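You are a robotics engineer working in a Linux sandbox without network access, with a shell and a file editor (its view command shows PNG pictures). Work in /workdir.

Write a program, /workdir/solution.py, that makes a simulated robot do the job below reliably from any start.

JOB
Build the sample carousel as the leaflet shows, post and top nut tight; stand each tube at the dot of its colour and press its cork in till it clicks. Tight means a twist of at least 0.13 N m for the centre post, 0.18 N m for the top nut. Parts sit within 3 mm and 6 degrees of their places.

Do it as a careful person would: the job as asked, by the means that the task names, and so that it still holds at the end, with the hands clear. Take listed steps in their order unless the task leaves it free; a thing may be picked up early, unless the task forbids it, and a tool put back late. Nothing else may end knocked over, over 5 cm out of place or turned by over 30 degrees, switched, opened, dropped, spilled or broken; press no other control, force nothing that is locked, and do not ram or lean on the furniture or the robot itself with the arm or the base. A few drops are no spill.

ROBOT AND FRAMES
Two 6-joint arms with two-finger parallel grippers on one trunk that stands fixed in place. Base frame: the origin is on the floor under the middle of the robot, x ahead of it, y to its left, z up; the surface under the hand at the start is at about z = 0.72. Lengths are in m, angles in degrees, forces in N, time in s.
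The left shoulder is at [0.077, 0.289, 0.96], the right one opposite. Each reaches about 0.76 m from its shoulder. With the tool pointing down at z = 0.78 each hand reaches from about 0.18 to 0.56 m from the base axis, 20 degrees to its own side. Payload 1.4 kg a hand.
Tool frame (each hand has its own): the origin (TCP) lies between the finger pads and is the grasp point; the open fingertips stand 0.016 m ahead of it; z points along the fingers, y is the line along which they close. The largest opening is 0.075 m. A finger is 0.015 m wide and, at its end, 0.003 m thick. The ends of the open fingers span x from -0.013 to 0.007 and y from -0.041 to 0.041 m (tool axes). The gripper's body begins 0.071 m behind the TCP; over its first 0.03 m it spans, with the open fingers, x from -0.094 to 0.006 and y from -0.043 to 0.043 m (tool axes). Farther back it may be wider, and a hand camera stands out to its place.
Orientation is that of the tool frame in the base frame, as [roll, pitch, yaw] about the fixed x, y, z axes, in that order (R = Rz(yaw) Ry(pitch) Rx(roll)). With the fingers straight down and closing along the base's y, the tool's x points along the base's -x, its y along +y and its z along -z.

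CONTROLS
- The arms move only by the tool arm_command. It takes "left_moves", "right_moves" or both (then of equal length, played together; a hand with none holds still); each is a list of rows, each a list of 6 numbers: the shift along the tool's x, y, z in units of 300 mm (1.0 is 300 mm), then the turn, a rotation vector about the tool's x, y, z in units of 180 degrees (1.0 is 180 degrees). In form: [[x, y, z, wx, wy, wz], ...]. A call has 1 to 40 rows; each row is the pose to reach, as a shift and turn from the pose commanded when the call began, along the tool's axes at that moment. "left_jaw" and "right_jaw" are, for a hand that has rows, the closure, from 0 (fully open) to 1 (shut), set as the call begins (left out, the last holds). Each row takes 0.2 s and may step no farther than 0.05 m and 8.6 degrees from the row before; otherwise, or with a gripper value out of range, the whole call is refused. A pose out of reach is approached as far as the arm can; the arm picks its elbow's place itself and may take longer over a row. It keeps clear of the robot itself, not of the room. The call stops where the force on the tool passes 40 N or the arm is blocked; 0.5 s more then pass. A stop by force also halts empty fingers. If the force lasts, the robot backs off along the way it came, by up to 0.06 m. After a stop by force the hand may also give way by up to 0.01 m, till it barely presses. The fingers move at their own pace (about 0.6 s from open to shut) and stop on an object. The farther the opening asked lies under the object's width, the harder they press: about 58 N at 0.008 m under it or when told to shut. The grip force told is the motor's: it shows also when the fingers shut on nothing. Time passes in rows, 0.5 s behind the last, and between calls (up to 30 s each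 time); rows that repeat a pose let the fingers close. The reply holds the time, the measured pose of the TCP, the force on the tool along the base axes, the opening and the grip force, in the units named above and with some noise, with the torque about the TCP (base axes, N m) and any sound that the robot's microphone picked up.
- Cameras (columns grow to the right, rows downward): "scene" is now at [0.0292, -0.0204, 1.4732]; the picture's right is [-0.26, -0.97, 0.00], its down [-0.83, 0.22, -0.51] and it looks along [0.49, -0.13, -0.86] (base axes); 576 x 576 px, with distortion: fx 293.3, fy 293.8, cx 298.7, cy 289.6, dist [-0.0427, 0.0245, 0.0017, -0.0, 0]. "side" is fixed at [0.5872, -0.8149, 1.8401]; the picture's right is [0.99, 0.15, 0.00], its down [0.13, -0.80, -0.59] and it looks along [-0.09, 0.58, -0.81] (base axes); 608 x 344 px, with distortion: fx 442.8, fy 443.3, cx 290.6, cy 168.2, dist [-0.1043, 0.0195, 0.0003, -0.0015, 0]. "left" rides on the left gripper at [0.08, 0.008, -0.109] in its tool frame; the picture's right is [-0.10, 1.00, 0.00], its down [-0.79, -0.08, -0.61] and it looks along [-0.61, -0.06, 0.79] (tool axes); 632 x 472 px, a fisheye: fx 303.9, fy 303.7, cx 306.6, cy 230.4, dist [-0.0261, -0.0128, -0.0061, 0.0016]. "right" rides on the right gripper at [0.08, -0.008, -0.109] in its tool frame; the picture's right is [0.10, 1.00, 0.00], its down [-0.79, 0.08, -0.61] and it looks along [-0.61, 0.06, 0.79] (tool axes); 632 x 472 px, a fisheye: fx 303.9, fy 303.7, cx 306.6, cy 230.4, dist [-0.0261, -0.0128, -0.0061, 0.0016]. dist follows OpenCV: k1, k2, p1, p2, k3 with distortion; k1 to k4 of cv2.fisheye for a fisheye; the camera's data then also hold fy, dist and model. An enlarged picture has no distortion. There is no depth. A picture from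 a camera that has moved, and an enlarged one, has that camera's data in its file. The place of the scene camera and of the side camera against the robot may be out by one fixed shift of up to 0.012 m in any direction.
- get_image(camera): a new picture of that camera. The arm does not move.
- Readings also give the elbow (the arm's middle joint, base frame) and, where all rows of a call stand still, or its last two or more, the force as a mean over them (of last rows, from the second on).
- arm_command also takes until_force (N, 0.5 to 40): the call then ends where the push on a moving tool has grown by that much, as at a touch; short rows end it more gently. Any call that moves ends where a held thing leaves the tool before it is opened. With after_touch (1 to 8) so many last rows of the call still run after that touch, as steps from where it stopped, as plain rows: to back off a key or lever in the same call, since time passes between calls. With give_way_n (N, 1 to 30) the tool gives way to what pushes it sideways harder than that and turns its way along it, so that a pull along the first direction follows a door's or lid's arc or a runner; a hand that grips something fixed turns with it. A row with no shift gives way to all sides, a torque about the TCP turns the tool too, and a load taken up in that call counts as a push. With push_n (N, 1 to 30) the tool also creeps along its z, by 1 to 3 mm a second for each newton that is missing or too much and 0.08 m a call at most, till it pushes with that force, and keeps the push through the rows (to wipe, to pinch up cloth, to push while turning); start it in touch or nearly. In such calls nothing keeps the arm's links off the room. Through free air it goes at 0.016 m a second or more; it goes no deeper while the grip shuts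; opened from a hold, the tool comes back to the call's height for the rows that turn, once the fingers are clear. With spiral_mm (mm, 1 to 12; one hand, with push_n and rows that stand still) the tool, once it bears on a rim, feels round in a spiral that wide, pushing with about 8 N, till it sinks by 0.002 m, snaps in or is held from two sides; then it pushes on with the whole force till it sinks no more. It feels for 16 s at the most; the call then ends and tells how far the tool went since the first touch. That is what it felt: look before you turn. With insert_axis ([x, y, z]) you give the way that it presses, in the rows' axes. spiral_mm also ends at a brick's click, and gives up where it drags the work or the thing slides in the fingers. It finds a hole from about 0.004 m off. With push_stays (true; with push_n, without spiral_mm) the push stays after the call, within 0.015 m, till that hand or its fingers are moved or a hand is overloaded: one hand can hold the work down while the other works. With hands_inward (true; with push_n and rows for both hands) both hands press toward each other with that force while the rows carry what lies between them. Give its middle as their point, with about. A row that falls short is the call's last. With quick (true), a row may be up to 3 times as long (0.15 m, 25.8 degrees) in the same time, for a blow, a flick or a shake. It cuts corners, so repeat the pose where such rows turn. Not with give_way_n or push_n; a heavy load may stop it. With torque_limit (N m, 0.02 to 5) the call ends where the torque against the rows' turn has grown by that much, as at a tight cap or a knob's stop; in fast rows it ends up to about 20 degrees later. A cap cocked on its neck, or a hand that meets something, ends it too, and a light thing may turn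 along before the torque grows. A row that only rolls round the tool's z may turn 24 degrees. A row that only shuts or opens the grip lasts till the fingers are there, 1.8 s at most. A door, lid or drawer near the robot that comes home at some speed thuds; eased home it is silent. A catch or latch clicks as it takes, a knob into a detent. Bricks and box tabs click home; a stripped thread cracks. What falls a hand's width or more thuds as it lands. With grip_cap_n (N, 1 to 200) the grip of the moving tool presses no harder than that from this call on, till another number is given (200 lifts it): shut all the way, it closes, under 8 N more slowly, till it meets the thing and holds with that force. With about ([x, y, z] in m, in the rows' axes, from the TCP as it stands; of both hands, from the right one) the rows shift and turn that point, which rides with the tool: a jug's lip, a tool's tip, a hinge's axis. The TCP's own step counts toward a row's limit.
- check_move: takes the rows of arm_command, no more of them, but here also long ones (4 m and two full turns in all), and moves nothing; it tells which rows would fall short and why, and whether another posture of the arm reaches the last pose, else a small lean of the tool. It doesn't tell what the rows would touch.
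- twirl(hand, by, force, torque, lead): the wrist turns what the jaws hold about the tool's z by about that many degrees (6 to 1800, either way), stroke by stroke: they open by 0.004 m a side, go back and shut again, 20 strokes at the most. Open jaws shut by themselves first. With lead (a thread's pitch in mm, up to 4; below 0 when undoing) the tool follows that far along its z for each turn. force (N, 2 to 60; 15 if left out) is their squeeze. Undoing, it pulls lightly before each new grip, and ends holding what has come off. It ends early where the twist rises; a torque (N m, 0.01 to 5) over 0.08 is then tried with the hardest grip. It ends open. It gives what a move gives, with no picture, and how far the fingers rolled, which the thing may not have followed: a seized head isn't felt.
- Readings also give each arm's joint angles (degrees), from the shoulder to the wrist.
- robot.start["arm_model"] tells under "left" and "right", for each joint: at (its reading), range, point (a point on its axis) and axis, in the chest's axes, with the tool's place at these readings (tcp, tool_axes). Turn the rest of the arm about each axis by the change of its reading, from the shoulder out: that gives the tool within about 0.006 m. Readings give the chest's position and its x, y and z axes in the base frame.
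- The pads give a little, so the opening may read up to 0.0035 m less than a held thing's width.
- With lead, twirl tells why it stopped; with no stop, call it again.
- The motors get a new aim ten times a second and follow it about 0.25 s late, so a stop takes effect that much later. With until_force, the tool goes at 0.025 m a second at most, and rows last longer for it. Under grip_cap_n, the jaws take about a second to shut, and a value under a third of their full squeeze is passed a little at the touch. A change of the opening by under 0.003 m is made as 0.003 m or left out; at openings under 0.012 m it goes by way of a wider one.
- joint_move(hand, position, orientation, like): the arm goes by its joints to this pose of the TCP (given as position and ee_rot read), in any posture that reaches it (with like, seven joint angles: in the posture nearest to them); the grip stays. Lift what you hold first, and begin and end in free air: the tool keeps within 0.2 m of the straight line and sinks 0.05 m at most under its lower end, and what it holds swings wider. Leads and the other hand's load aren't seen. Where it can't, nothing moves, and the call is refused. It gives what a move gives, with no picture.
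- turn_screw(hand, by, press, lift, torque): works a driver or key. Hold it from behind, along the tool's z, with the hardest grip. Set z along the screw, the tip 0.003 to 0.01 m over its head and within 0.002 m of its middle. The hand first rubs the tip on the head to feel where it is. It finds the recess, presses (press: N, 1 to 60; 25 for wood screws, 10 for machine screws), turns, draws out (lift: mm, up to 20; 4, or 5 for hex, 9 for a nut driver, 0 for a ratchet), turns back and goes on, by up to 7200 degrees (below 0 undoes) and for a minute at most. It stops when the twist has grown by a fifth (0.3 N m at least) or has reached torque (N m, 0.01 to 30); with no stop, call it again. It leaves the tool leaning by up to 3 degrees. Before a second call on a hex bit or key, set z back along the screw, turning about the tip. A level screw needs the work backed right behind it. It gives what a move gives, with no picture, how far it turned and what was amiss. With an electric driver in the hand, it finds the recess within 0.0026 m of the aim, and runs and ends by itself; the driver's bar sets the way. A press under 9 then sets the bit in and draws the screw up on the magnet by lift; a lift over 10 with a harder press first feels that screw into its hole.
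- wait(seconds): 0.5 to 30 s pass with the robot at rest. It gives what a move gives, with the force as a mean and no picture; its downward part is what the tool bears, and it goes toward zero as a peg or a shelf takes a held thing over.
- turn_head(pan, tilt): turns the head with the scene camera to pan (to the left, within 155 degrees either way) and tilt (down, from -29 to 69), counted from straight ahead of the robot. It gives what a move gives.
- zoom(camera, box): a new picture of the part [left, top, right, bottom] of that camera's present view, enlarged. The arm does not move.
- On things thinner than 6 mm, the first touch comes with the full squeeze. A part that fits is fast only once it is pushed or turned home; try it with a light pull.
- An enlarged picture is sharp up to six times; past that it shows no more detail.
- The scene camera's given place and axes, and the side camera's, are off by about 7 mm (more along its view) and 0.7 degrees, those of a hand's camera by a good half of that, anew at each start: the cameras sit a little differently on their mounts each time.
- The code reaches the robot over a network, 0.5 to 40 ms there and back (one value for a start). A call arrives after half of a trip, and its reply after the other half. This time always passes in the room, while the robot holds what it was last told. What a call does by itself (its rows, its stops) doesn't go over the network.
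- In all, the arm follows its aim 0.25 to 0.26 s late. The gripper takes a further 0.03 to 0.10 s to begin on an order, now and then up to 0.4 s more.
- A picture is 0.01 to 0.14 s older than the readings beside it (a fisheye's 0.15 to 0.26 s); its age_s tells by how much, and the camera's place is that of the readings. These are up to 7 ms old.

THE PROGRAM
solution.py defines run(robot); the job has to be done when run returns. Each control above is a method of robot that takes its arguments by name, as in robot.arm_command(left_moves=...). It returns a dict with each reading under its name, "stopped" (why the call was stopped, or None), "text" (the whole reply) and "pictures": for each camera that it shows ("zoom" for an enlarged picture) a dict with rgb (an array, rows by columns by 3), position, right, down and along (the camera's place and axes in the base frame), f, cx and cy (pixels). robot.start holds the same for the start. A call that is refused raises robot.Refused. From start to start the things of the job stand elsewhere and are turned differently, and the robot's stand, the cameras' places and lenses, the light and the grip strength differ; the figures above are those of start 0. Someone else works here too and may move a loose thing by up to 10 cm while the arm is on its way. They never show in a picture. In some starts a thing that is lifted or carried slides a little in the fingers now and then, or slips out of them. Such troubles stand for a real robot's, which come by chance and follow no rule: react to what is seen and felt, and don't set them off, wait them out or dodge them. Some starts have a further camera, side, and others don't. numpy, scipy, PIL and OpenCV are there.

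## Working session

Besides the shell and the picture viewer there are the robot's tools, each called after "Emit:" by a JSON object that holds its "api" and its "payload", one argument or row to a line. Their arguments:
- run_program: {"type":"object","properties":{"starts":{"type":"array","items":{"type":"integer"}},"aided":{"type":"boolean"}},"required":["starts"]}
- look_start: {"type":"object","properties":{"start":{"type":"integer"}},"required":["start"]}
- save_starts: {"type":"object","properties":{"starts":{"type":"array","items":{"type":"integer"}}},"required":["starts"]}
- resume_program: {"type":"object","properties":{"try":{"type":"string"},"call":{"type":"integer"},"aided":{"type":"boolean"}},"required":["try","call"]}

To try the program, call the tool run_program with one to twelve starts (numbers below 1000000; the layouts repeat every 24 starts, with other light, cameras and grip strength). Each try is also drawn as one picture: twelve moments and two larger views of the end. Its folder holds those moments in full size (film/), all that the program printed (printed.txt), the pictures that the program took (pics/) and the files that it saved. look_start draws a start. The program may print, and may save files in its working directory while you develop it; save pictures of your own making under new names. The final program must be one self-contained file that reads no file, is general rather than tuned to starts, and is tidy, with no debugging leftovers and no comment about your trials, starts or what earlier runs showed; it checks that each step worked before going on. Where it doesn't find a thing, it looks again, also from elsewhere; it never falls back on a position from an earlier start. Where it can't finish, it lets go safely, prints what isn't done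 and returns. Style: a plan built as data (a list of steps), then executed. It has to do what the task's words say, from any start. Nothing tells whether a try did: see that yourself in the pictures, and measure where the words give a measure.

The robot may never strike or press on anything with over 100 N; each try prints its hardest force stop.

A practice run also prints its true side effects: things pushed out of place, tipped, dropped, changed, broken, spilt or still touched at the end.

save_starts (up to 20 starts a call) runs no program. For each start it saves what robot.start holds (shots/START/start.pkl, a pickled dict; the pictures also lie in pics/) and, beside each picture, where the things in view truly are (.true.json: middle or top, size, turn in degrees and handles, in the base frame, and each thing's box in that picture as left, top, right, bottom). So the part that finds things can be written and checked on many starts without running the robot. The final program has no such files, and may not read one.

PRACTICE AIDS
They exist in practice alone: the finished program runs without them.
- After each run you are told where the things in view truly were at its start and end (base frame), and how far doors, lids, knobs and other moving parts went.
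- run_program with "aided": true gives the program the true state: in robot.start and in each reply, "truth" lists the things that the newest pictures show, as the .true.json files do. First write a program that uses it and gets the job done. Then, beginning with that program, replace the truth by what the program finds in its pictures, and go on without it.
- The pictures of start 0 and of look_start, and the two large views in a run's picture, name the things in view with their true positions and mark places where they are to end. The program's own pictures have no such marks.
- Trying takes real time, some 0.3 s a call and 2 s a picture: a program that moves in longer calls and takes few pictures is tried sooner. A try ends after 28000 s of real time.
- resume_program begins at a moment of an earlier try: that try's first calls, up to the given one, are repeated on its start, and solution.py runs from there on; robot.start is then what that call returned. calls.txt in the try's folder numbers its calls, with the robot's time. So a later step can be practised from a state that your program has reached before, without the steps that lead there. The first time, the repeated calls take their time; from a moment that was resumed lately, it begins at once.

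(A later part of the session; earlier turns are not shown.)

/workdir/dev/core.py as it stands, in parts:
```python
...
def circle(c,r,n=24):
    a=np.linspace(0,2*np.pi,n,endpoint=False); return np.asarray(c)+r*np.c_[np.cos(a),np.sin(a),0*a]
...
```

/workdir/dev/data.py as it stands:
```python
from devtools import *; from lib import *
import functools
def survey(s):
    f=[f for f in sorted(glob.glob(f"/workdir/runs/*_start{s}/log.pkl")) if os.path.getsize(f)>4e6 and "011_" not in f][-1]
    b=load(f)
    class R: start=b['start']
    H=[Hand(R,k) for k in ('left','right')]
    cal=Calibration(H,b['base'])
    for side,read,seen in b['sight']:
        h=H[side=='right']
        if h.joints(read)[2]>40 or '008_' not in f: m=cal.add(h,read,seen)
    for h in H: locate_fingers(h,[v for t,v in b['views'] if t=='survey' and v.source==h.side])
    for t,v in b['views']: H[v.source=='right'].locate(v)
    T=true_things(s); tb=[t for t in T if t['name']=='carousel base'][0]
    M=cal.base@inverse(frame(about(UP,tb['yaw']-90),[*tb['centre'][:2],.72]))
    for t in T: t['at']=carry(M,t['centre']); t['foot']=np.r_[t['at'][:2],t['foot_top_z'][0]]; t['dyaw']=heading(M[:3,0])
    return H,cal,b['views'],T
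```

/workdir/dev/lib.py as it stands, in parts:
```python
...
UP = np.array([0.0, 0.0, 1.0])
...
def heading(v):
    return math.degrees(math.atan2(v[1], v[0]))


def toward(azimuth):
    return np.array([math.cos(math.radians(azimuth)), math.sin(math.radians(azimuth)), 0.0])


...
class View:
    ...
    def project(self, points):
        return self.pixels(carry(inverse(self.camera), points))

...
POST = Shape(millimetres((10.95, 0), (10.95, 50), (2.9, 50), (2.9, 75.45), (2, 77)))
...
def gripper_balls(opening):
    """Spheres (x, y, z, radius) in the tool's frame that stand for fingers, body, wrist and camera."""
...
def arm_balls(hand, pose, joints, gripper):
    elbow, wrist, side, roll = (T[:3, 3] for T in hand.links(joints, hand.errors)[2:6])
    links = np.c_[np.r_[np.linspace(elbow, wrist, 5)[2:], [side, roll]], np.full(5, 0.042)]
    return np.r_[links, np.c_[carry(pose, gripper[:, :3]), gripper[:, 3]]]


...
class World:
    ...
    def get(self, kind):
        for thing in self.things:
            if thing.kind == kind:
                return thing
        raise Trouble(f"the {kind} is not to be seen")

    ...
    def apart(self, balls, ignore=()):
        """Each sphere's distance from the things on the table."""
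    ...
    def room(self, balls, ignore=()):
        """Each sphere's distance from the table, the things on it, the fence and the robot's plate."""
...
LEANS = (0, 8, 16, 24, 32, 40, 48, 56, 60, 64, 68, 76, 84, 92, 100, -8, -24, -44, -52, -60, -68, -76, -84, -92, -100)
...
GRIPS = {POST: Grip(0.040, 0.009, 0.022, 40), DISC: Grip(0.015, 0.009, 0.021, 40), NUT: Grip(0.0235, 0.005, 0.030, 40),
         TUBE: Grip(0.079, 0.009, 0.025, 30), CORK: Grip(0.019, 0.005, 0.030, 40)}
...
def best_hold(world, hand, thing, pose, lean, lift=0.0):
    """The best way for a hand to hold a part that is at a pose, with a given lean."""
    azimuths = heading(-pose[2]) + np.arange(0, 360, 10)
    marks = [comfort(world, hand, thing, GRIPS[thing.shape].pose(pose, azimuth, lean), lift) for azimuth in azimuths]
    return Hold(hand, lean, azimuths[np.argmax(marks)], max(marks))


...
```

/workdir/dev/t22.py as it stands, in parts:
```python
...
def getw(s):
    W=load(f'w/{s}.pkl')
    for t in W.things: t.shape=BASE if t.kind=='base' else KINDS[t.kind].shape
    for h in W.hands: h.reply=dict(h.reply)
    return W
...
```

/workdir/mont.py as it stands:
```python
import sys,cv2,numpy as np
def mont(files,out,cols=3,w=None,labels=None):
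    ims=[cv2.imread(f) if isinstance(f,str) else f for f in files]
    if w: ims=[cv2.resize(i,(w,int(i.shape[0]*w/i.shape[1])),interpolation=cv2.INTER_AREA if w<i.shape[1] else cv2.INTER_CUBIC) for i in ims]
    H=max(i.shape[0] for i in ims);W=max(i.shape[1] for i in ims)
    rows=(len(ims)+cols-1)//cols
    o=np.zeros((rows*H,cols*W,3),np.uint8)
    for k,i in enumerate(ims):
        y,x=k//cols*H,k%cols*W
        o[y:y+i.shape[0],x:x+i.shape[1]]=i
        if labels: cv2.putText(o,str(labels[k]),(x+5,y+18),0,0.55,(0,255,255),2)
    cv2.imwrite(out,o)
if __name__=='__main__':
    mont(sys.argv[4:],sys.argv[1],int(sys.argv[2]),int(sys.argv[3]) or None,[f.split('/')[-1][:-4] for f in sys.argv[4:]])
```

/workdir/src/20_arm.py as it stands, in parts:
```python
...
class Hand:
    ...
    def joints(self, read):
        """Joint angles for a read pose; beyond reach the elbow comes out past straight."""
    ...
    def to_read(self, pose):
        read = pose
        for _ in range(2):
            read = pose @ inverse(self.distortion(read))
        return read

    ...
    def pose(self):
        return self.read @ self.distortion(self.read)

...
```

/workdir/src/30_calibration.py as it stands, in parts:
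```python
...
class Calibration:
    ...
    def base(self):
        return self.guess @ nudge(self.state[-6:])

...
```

```bash
cd /workdir/dev; sed -i 's/and "011_" not in f\]/and "011_" not in f and "010_" not in f and "009_" not in f]/' data.py; ls -la ../runs/*/log.pkl | awk '{print $5,$9}' | tr '\n' ' '; cat > t23.py <<'E'
from t22 import *
import cProfile,pstats
W=getw(int(sys.argv[1])); t=W.get('post'); print(t.pose.round(3),W.get('base').place)
h=W.hands[1]
pr=cProfile.Profile(); pr.enable()
print([(l,round(best_hold(W,h,t,t.pose,l).mark,1)) for l in LEANS])
pr.disable(); pstats.Stats(pr).sort_stats('cumtime').print_stats(14)
for lean,da in ((92,0),(-92,180),(76,0)):
    P=GRIPS[POST].pose(t.pose,heading(-t.pose[2])+da,lean); j=h.joints(h.to_read(P)); B=arm_balls(h,P,j,gripper_balls(.033)); r=W.room(B,[t]); i=r.argmin(); print(lean,j.round(),r.min(),B[i],W.apart(B,[t]).min())
E
python3 t23.py 6 | grep -v '^$' | cut -c1-400
```

```text
72044936 ../runs/006_start14/log.pkl 72044772 ../runs/006_start6/log.pkl 72045076 ../runs/006_start7/log.pkl 20672330 ../runs/007_start15/log.pkl 15401779 ../runs/008_start0/log.pkl 14091162 ../runs/008_start1/log.pkl 6520817 ../runs/008_start10/log.pkl 16037260 ../runs/008_start11/log.pkl 14968492 ../runs/008_start2/log.pkl 15012709 ../runs/008_start3/log.pkl 17098580 ../runs/008_start4/log.pkl 14155848 ../runs/008_start5/log.pkl 15671573 ../runs/008_start6/log.pkl 13910627 ../runs/008_start7/log.pkl 15631384 ../runs/008_start8/log.pkl 16604942 ../runs/008_start9/log.pkl 1680593 ../runs/010_start10/log.pkl 1788176 ../runs/010_start13/log.pkl 30439448 ../runs/010_start15/log.pkl 1600620 ../runs/010_start18/log.pkl 5868079 ../runs/011_start1/log.pkl 5817263 ../runs/011_start10/log.pkl 6456104 ../runs/011_start13/log.pkl 6076572 ../runs/011_start18/log.pkl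 24654233 ../runs/012_start13/log.pkl 22864978 ../runs/012_start18/log.pkl 15993 ../runs/014_start15/log.pkl 14705 ../runs/016_start15/log.pkl [[ 0.004  0.393  0.92   0.444]
 [-0.002  0.92  -0.393 -0.183]
 [-1.    -0.     0.004  0.727]
 [ 0.     0.     0.     1.   ]] [ 0.421 -0.047  0.72 ]
[(0, -inf), (8, -inf), (16, -inf), (24, -inf), (32, -inf), (40, -inf), (48, -inf), (56, -inf), (60, -inf), (64, -inf), (68, -inf), (76, -inf), (84, -inf), (92, -inf), (100, -inf), (-8, -inf), (-24, -inf), (-44, -inf), (-52, -inf), (-60, -inf), (-68, -inf), (-76, -inf), (-84, -inf), (-92, -inf), (-100, -inf)]
         233728 function calls (233024 primitive calls) in 0.368 seconds
   Ordered by: cumulative time
   List reduced from 115 to 14 due to restriction <14>
   ncalls  tottime  percall  cumtime  percall filename:lineno(function)
       25    0.002    0.000    0.367    0.015 /workdir/dev/lib.py:1439(best_hold)
      900    0.001    0.000    0.327    0.000 /workdir/dev/lib.py:1425(comfort)
       48    0.010    0.000    0.188    0.004 /workdir/dev/lib.py:961(clearance)
      212    0.001    0.000    0.150    0.001 /workdir/dev/lib.py:316(to_read)
      424    0.003    0.000    0.146    0.000 /workdir/dev/lib.py:311(distortion)
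      944    0.023    0.000    0.134    0.000 /workdir/dev/lib.py:277(links)
    16612    0.009    0.000    0.112    0.000 /workdir/dev/lib.py:42(rotation)
    16612    0.097    0.000    0.097    0.000 {Rodrigues}
5866/5170    0.001    0.000    0.092    0.000 {built-in method builtins.min}
      174    0.000    0.000    0.091    0.001 /workdir/dev/lib.py:1431(<genexpr>)
     1536    0.027    0.000    0.076    0.000 /workdir/dev/lib.py:289(joints)
     8364    0.013    0.000    0.070    0.000 /workdir/dev/lib.py:50(about)
       48    0.003    0.000    0.060    0.001 /workdir/dev/lib.py:951(room)
       48    0.022    0.000    0.054    0.001 /workdir/dev/lib.py:942(apart)
92 [11. 57. 76. 44. 92. 30.] -0.020305249212607443 [ 0.5758 -0.1606  0.8114  0.016 ] 0.05480374975870577
-92 [  18.   45.  101.   31.   92. -142.] -0.007616368554710911 [ 0.5561 -0.2305  0.8558  0.02  ] 0.032744820178094415
76 [ 8. 75. 43. 72. 84. 27.] -0.047143720522302056 [ 0.5737 -0.2318  0.9586  0.042 ] 0.055483829282390366
```

```bash
cd /workdir/dev; sed -i 's/and "009_" not in f\]/and "009_" not in f and "006_" not in f]/' data.py; cat > t24.py <<'E'
from data import *
ims=[]
for s in (6,0):
    H,cal,V,T=survey(s); b=cal.base[:3,3]; tb=[t for t in T if t['name']=='carousel base'][0]
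    fw=toward(0 if s==6 else 45); lf=np.cross(UP,fw)
    vs=[v for t,v in V if t=='survey']
    for v in (vs[2],vs[7],vs[8]):
        im=v.rgb[...,::-1].copy()
        for d in (.11,.15,.2,.25):
            for u in v.project(np.array([b+d*fw+y*lf for y in np.arange(-.45,.45,.01)])): cv2.circle(im,tuple(int(x) for x in u),1,(0,255,0),-1)
        ims.append(im)
cv2.imwrite('../v/a.jpg',np.vstack([np.hstack(ims[:3]),np.hstack(ims[3:])]))
E
python3 t24.py; ls ../shots/*/pics/*side.png | wc -l; cd ..; python3 mont.py v/b.jpg 3 600 $(ls shots/*/pics/*side.png | head -6)
```

```text
24
```

View /workdir/v/a.jpg

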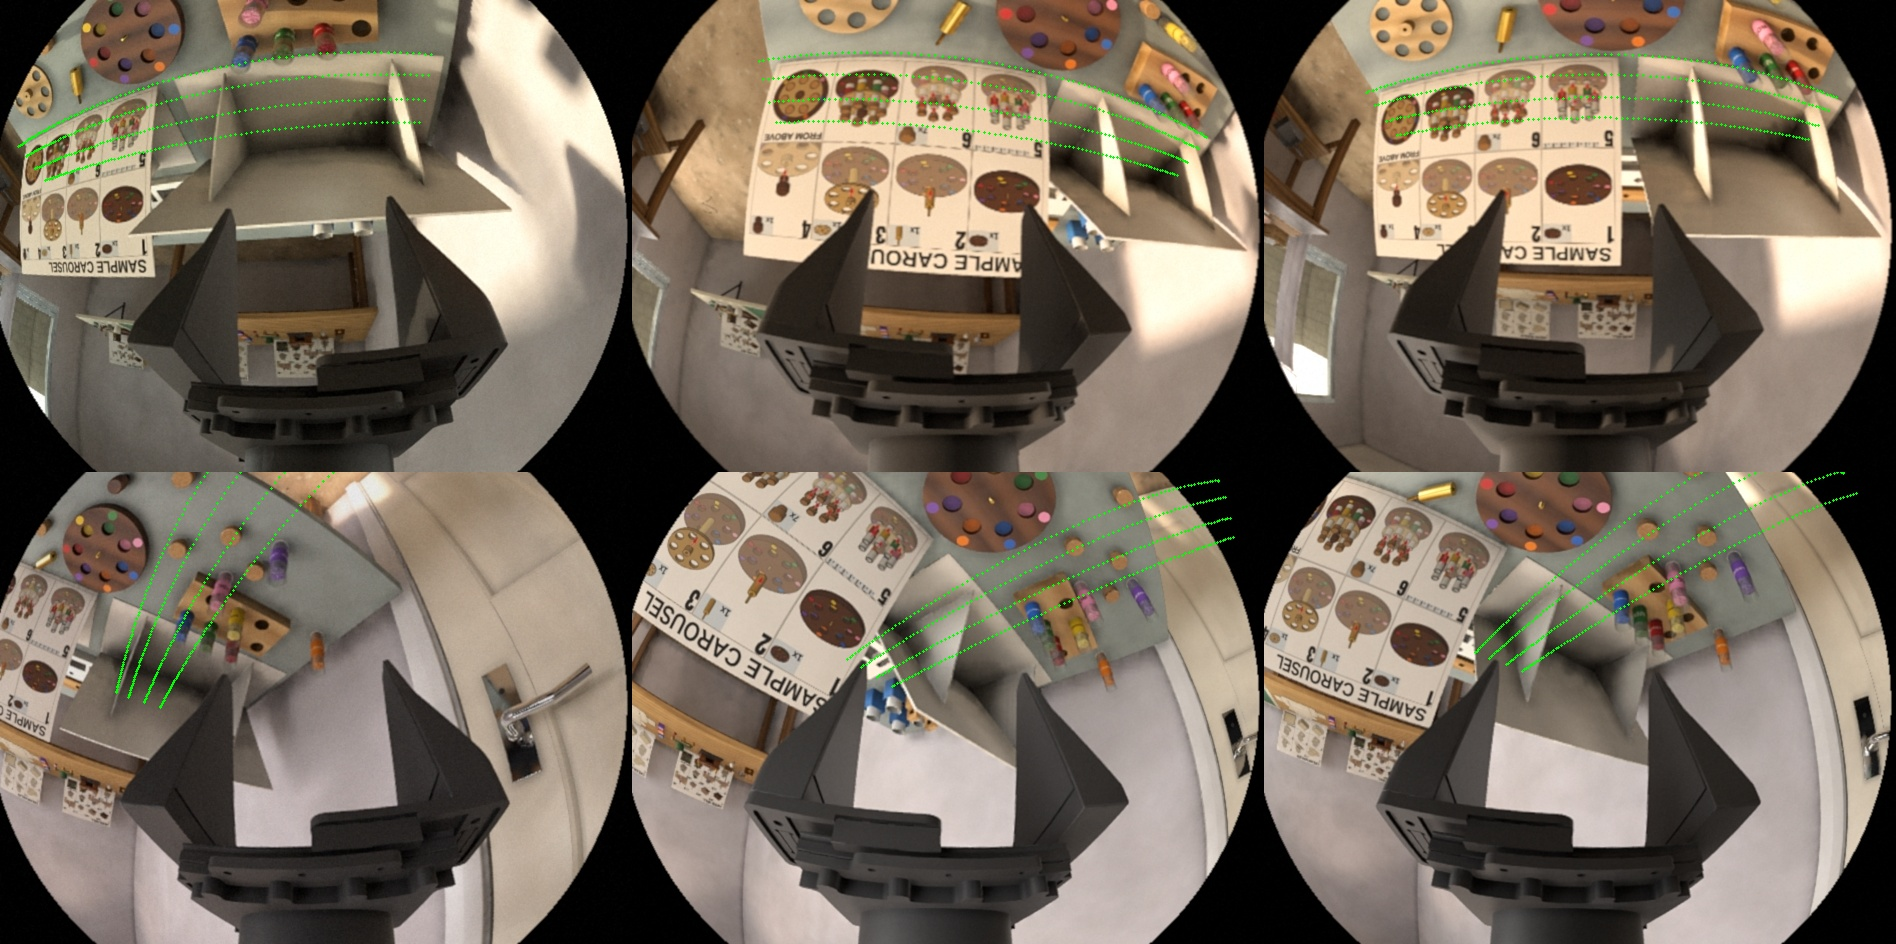

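View /workdir/v/b.jpg

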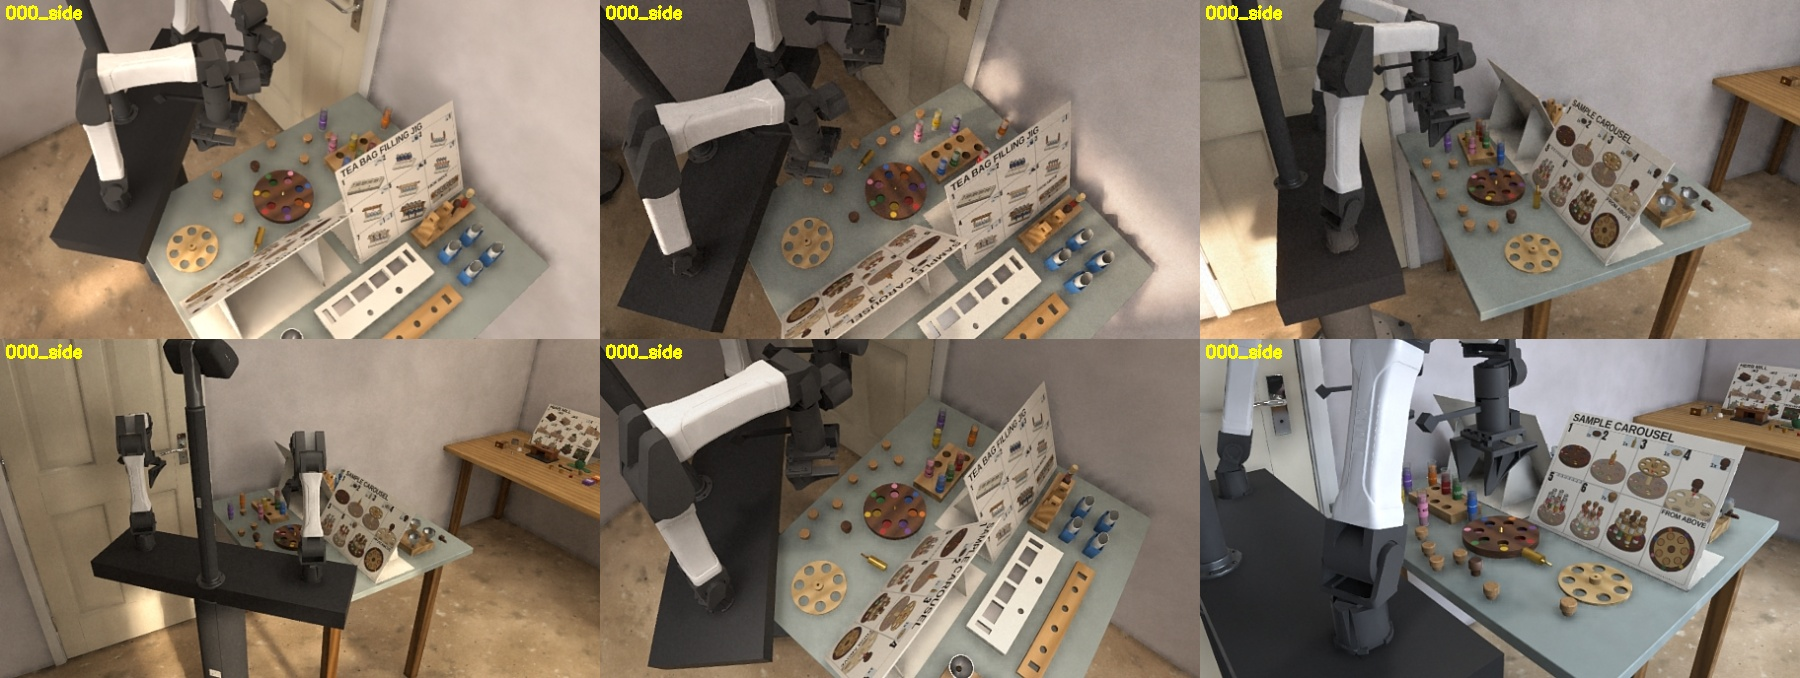

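```bash
cd /workdir; ls; wc -l src/*.py
```

```text
build.py
dev
kin0.py
mont.py
pics
runs
shots
solution.py
src
start0
summ.py
v
   11 src/00_head.py
  114 src/10_geometry.py
   99 src/15_view.py
  213 src/20_arm.py
  245 src/25_shapes.py
  132 src/30_calibration.py
  207 src/40_world.py
  172 src/45_survey.py
  185 src/50_looking.py
  221 src/60_handling.py
  184 src/70_assembly.py
   98 src/80_plan.py
 1881 total
```

```bash
cd /workdir; cat src/00_head.py src/10_geometry.py src/15_view.py src/20_arm.py
```

```text
"""Builds the sample carousel: post, disc, top nut, seven tubes, seven corks."""

import copy
import itertools
import math
from dataclasses import dataclass, replace
from functools import lru_cache, partial

import cv2
import numpy as np
from scipy.spatial.transform import Rotation


# ---------------------------------------------------------------------------
# Geometry
# ---------------------------------------------------------------------------

UP = np.array([0.0, 0.0, 1.0])


def unit(v):
    v = np.asarray(v, float)
    return v / np.maximum(np.linalg.norm(v, axis=-1, keepdims=True), 1e-12)


def length(v):
    return float(np.linalg.norm(v))


def wrap(angle, period=360.0):
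    return (angle + period / 2) % period - period / 2


def heading(v):
    return math.degrees(math.atan2(v[1], v[0]))


def toward(azimuth):
    return np.array([math.cos(math.radians(azimuth)), math.sin(math.radians(azimuth)), 0.0])


def rotation(vector):
    return cv2.Rodrigues(np.asarray(vector, float))[0]


def rotvec(R):
    return Rotation.from_matrix(R).as_rotvec()


def about(axis, degrees):
    return rotation(np.asarray(axis, float) * math.radians(degrees))


def frame(R=None, p=None):
    T = np.eye(4)
    if R is not None:
        T[:3, :3] = R
    if p is not None:
        T[:3, 3] = p
    return T


def inverse(T):
    return frame(T[:3, :3].T, -T[:3, :3].T @ T[:3, 3])


def carry(T, points):
    return np.asarray(points, float) @ T[:3, :3].T + T[:3, 3]


def shifted(T, offset):
    return frame(T[:3, :3], T[:3, 3] + offset)


def turned(T, R, pivot):
    """The pose T after a turn R about the point pivot."""
    return frame(R @ T[:3, :3], pivot + R @ (T[:3, 3] - pivot))


def nudge(twist):
    return frame(rotation(twist[3:]), twist[:3])


def twist_of(T):
    return np.r_[T[:3, 3], rotvec(T[:3, :3])]


def skew(v):
    return np.array([[0, -v[2], v[1]], [v[2], 0, -v[0]], [-v[1], v[0], 0.0]])


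def adjoint(T):
    R = T[:3, :3]
    return np.block([[R, skew(T[:3, 3]) @ R], [np.zeros((3, 3)), R]])


def aligning(a, b):
    """The smallest turn that takes direction a to direction b."""
    axis = np.cross(a, b)
    return rotation(unit(axis) * math.atan2(length(axis), a @ b))


def gap(A, B):
    """Distance in metres and angle in degrees between two poses."""
    twist = twist_of(inverse(A) @ B)
    return length(twist[:3]), math.degrees(length(twist[3:]))


def tool_axes(azimuth, lean, roll=0.0):
    """Fingers down, closing level, then leaned so that their tips point toward azimuth."""
    return about(UP, azimuth) @ about([0, 1, 0], -lean) @ np.diag([-1.0, 1, -1]) @ about(UP, roll)


def ring(radius, z=0.0, count=24, centre=(0, 0, 0)):
    a = np.arange(count) * 2 * np.pi / count
    return np.c_[radius * np.cos(a), radius * np.sin(a), np.full(count, z)] + centre


def straight(A, B, step=0.035, turn=7.0):
    """Poses along the straight way from A to B, without A."""
    distance, angle = gap(A, B)
    count = max(1, math.ceil(max(distance / step, angle / turn)))
    spin = rotvec(A[:3, :3].T @ B[:3, :3])
    return [frame(A[:3, :3] @ rotation(spin * s), A[:3, 3] + (B[:3, 3] - A[:3, 3]) * s)
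            for s in np.arange(1, count + 1) / count]


# ---------------------------------------------------------------------------
# Pictures
# ---------------------------------------------------------------------------

class View:
    """A picture with its lens. `told` is the camera pose that came with it, `camera` the best estimate."""

    def __init__(self, picture, source):
        self.source = source
        self.rgb = np.ascontiguousarray(picture["rgb"], np.uint8)
        self.size = np.array(self.rgb.shape[1::-1])
        self.focal = np.array([picture["f"], picture.get("fy", picture["f"])], float)
        self.centre = np.array([picture["cx"], picture["cy"]], float)
        self.model = picture.get("model")
        self.dist = np.array(picture.get("dist", np.zeros(5)), float)
        axes = np.c_[picture["right"], picture["down"], picture["along"]]
        self.told = frame(Rotation.from_matrix(axes).as_matrix(), picture["position"])
        self.camera = self.told
        self.read = self.tool = self.opening = self.blind = None
        self.smoothed, self.edge_fields = {}, {}

    def pixels(self, points):
        """Pixels of points given in the camera's frame."""
        k = self.dist
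        xy = points[..., :2] / np.maximum(points[..., 2:], 1e-6)
        if self.model == "fisheye":
            off_axis = np.linalg.norm(points[..., :2], axis=-1, keepdims=True) + 1e-12
            angle = np.minimum(np.arctan2(off_axis, points[..., 2:]), 1.3)
            xy = points[..., :2] / off_axis * angle * np.polyval([k[3], k[2], k[1], k[0], 1], angle ** 2)
        elif self.model:
            xy = xy * np.polyval([k[4], k[1], k[0], 1], np.minimum((xy ** 2).sum(-1, keepdims=True), 4))
        return xy * self.focal + self.centre

    def project(self, points):
        return self.pixels(carry(inverse(self.camera), points))

    def rays(self, pixels):
        """Unit directions, in the camera's frame, through the pixels."""
        xy = ((np.asarray(pixels, float) - self.centre) / self.focal).reshape(-1, 1, 2)
        if self.model == "fisheye":
            xy = cv2.fisheye.undistortPoints(xy, np.eye(3), self.dist)
        elif self.model:
            xy = cv2.undistortPoints(xy, np.eye(3), self.dist)
        return unit(np.c_[xy.reshape(-1, 2), np.ones(len(xy))])

    def shows(self, pixels, border=0):
        inside = ((pixels >= border) & (pixels <= self.size - 1 - border)).all(-1)
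        if self.blind is not None:
            inside &= sample(self.blind, pixels) < 0.5
        return inside

    def box_around(self, points):
        """A square box in the picture around points given in the camera's frame."""
        pixels = np.clip(self.pixels(points), 0, self.size)
        low, high = pixels.min(0), pixels.max(0)
        half = np.clip((high - low).max() / 2, 55, self.size.min() / 2)
        middle = np.clip((low + high) / 2, half, self.size - half)
        return [int(round(v)) for v in np.r_[middle - half, middle + half]]

    def smooth(self, sigma=1.0):
        if sigma not in self.smoothed:
            self.smoothed[sigma] = cv2.GaussianBlur(self.rgb.astype(np.float32), (0, 0), sigma)
        return self.smoothed[sigma]

    def edges(self, sigma):
        """Per pixel, the doubled angle of the edge's normal, as a vector that is short where the edge is faint."""
        if sigma not in self.edge_fields:
            image = self.smooth(sigma)
            gx, gy = (cv2.Sobel(image, cv2.CV_32F, *order, scale=1 / 8) for order in ((1, 0), (0, 1)))
            xx, yy, xy = (gx * gx).sum(2), (gy * gy).sum(2), (gx * gy).sum(2)
            self.edge_fields[sigma] = np.dstack([xx - yy, 2 * xy]) / (xx + yy + (3 / sigma) ** 2)[..., None]
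        return self.edge_fields[sigma]


def sample(image, pixels):
    """Interpolated values of an image at an array of pixels of any shape."""
    flat = np.clip(np.reshape(pixels, (-1, 2)), -9, 9999).astype(np.float32)
    grid = np.resize(flat, (len(flat) // 1024 + 1, 1024, 2))
    values = cv2.remap(image, grid[..., 0], grid[..., 1], cv2.INTER_LINEAR, borderMode=cv2.BORDER_REPLICATE)
    return values.reshape(-1, *image.shape[2:])[:len(flat)].reshape(pixels.shape[:-1] + image.shape[2:])


def hue_saturation(rgb):
    hsv = cv2.cvtColor(np.asarray(rgb, np.float32).reshape(-1, 1, 3), cv2.COLOR_RGB2HSV).reshape(np.shape(rgb))
    return hsv[..., 0], hsv[..., 1]


def peaks(score, radius, floor):
    """Row and column of the local maxima of a map, best first."""
    score = np.asarray(score, np.float32)
    disc = cv2.getStructuringElement(cv2.MORPH_ELLIPSE, (2 * radius + 1, 2 * radius + 1))
    cells = np.argwhere((score >= cv2.dilate(score, disc)) & (score > floor))
    found = []
    for cell in cells[np.argsort(-score[tuple(cells.T)])]:
        if all(length(cell - other) > radius for other in found):
            found.append(cell)
    return np.array(found, int).reshape(-1, 2)


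# ---------------------------------------------------------------------------
# One arm: kinematics, its calibration, motion
# ---------------------------------------------------------------------------

SHOULDER_OUT, SHOULDER_UP, UPPER_ARM = 0.02, 0.0409, 0.264
FOREARM = np.array([0.245, 0.0, 0.06])
WRIST_LINK, ROLL_LINK = 0.074, 0.0353
FLANGE = frame([[0, 0, 1], [0, 1, 0], [-1, 0, 0]], [0.131, 0, -0.044])
JOINT_AXES = np.eye(3)[[2, 1, 1, 1, 2, 0]]
JOINT_STIFFNESS = np.array([80, 80, 80, 10, 10, 10])
ELBOW_STRAIGHT = math.degrees(math.atan2(FOREARM[2], FOREARM[0]))
FULL_OPENING = 0.075
MAX_ROWS = 40


class Trouble(Exception):
    """A step did not go as planned."""


class Stopped(Trouble):
    """The robot ended a move early."""


class Hand:
    """An arm with its gripper and camera.

    Poses are true poses of the fingers in the room, unless they are called `read`:
    those are what the motors report. `errors` and `eye` convert between the two.
    """

    def __init__(self, robot, side):
        start = robot.start
        model = start["arm_model"][side]
        self.robot, self.side = robot, side
        self.sign = 1 if side == "left" else -1
        self.senses = np.array([-self.sign, 1, 1, 1, self.sign, -self.sign])
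        self.root = np.add(start["chest position"], model["point"][0])
        self.limits = np.delete(np.array(model["range"], float), 2, axis=0)
        self.limits[2, 0] = ELBOW_STRAIGHT
        self.reply = start
        self.lens = View(start["pictures"][side], side)
        self.mount = inverse(self.read) @ self.lens.told
        self.eye = self.mount.copy()
        self.errors = np.zeros((7, 6))
        self.aim, self.still = self.read, True
        self.load = self.load_pose = None
        self.heard = ""

    # Kinematics

    def links(self, joints, errors=None):
        """Frames of the six links and of the tool."""
        angles = (joints - np.array([0, 0, 90, 0, 90, 0])) * self.senses
        offsets = (self.root, [SHOULDER_OUT, 0, SHOULDER_UP], [0, 0, UPPER_ARM], FOREARM,
                   [WRIST_LINK, 0, 0], [ROLL_LINK, 0, 0])
        steps = [frame(about(axis, angle), offset) for axis, angle, offset in zip(JOINT_AXES, angles, offsets)]
        T, frames = np.eye(4), []
        for i, step in enumerate(steps + [FLANGE]):
            T = T @ step if errors is None else T @ step @ nudge(errors[i])
            frames.append(T)
        return frames

    def joints(self, read):
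        """Joint angles for a read pose; beyond reach the elbow comes out past straight."""
        R = read[:3, :3]
        wrist = read[:3, 3] - (FLANGE[0, 3] + ROLL_LINK) * R[:, 2] + FLANGE[2, 3] * R[:, 0] - self.root
        swing = math.atan2(wrist[1], wrist[0])
        R = rotation([0, 0, -swing]) @ R
        side = math.asin(min(1.0, max(-1.0, R[1, 2])))
        pitch = math.atan2(-R[2, 2], R[0, 2])
        out = math.hypot(wrist[0], wrist[1]) - SHOULDER_OUT - WRIST_LINK * math.cos(pitch)
        up = wrist[2] - SHOULDER_UP + WRIST_LINK * math.sin(pitch)
        span, fore = math.hypot(out, up), length(FOREARM)
        cosine = (UPPER_ARM ** 2 + span ** 2 - fore ** 2) / (2 * UPPER_ARM * span)
        upper = math.pi / 2 - math.atan2(up, out) - math.acos(min(1.0, cosine))
        lower = math.radians(ELBOW_STRAIGHT) - math.atan2(up - UPPER_ARM * math.cos(upper),
                                                          out - UPPER_ARM * math.sin(upper))
        rest = (rotation([0, pitch, 0]) @ rotation([0, 0, side])).T @ R
        joints = np.degrees([-self.sign * swing, upper, lower - upper + math.pi / 2, pitch - lower,
                             math.pi / 2 + self.sign * side, -self.sign * math.atan2(rest[2, 1], rest[1, 1])])
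        joints[2] -= 100 * max(0.0, span - UPPER_ARM - fore)
        joints[3] = wrap(joints[3])
        return joints

    def distortion(self, read):
        """The true tool frame, seen from the read one."""
        joints = self.joints(read)
        return inverse(self.links(joints)[-1]) @ self.links(joints, self.errors)[-1] @ self.mount @ inverse(self.eye)

    def to_read(self, pose):
        read = pose
        for _ in range(2):
            read = pose @ inverse(self.distortion(read))
        return read

    def pressing(self, read, push):
        """The aim beyond a read pose at which the soft joints press straight down with push newtons."""
        joints = self.joints(read)
        links = self.links(joints)
        levers = np.array([np.cross(T[:3, :3] @ axis, links[-1][:3, 3] - T[:3, 3]) for T, axis in zip(links, JOINT_AXES)])
        bends = np.degrees(-push * levers[:, 2] * self.senses / JOINT_STIFFNESS)
        return read @ inverse(links[-1]) @ self.links(joints + bends)[-1]

    def slack(self, joints):
        """Degrees to the nearest joint limit; the elbow's count half, as its last ones add no reach."""
        room = np.minimum(joints - self.limits[:, 0], self.limits[:, 1] - joints)
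        room[2] /= 2
        return float(room.min())

    def bearing(self, point):
        return heading(point - self.root)

    # Readings

    @property
    def read(self):
        R = Rotation.from_euler("xyz", self.reply[self.side + "_ee_rot"], degrees=True).as_matrix()
        return frame(R, self.reply[self.side + "_position"])

    @property
    def pose(self):
        return self.read @ self.distortion(self.read)

    @property
    def opening(self):
        return self.reply[self.side + "_width"]

    @property
    def force(self):
        return np.array(self.reply.get(self.side + "_mean force", self.reply[self.side + "_force"]))

    @property
    def torque(self):
        return np.array(self.reply[self.side + "_torque"])

    # Motion

    def take(self, reply):
        """Notes a reply. After a stop the robot aims at where the tool is."""
        self.reply = reply
        self.heard += str(reply.get("heard", ""))
        if reply["stopped"]:
            self.anchor()
            raise Stopped(f"the {self.side} hand: {reply['stopped']}")

    def play(self, aims, opening=None, **options):
        """Runs on from the last aim through further ones."""
        if opening is not None:
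            options[self.side + "_jaw"] = float(np.clip(1 - opening / FULL_OPENING, 0, 1))
        self.still = False
        for first in range(0, len(aims), MAX_ROWS):
            batch = aims[first:first + MAX_ROWS]
            rows = [twist_of(inverse(self.aim) @ T) / np.repeat([0.3, np.pi], 3) for T in batch]
            self.aim = batch[-1]
            self.take(self.robot.arm_command(**{self.side + "_moves": np.round(rows, 6).tolist()}, **options))

    def anchor(self):
        """In free air: counts the aim from where the tool is, which cancels the arm's sag."""
        self.aim = self.read

    def follow(self, poses, push=0.0, step=0.01, turn=7.0, **options):
        """Moves straight through the poses, pressing down with push newtons."""
        stops = [self.aim] + [self.pressing(self.to_read(pose), push) for pose in poses]
        self.play([T for A, B in zip(stops, stops[1:]) for T in straight(A, B, step, turn)], **options)

    def slide(self, pose, step=0.01):
        """A straight move that starts in free air."""
        self.anchor()
        self.follow([pose], step=step)

    def settle(self, pose, tolerance=0.0008, tries=3):
        """Small corrections until friction lets the arm rest at the pose."""
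        for _ in range(tries):
            distance, angle = gap(self.pose, pose)
            if distance < tolerance and angle < tolerance * 1000:
                break
            self.slide(pose)

    def jaws(self, opening, **options):
        self.play([self.aim] * 3, opening, **options)

    def pause(self, seconds=0.5):
        self.take(self.robot.wait(seconds=seconds))

    def come_to_rest(self):
        """Pictures are older than their readings, so the arm has to have stood still for a while."""
        for _ in range(6):
            if self.still:
                break
            before = self.read
            self.pause()
            self.still = gap(before, self.read)[0] < 0.0015

    # Pictures

    def look(self, points=None):
        """A picture of the hand's camera, enlarged on the given points of the room if there are any."""
        self.come_to_rest()
        if points is None:
            picture = self.robot.get_image(camera=self.side)["pictures"][self.side]
        else:
            box = self.lens.box_around(carry(inverse(self.pose @ self.eye), points))
            picture = self.robot.zoom(camera=self.side, box=box)["pictures"]["zoom"]
        view = View(picture, self.side)
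        view.read, view.opening = view.told @ inverse(self.mount), self.opening
        self.locate(view)
        return view

    def locate(self, view):
        view.tool = view.read @ self.distortion(view.read)
        view.camera = view.tool @ self.eye
```

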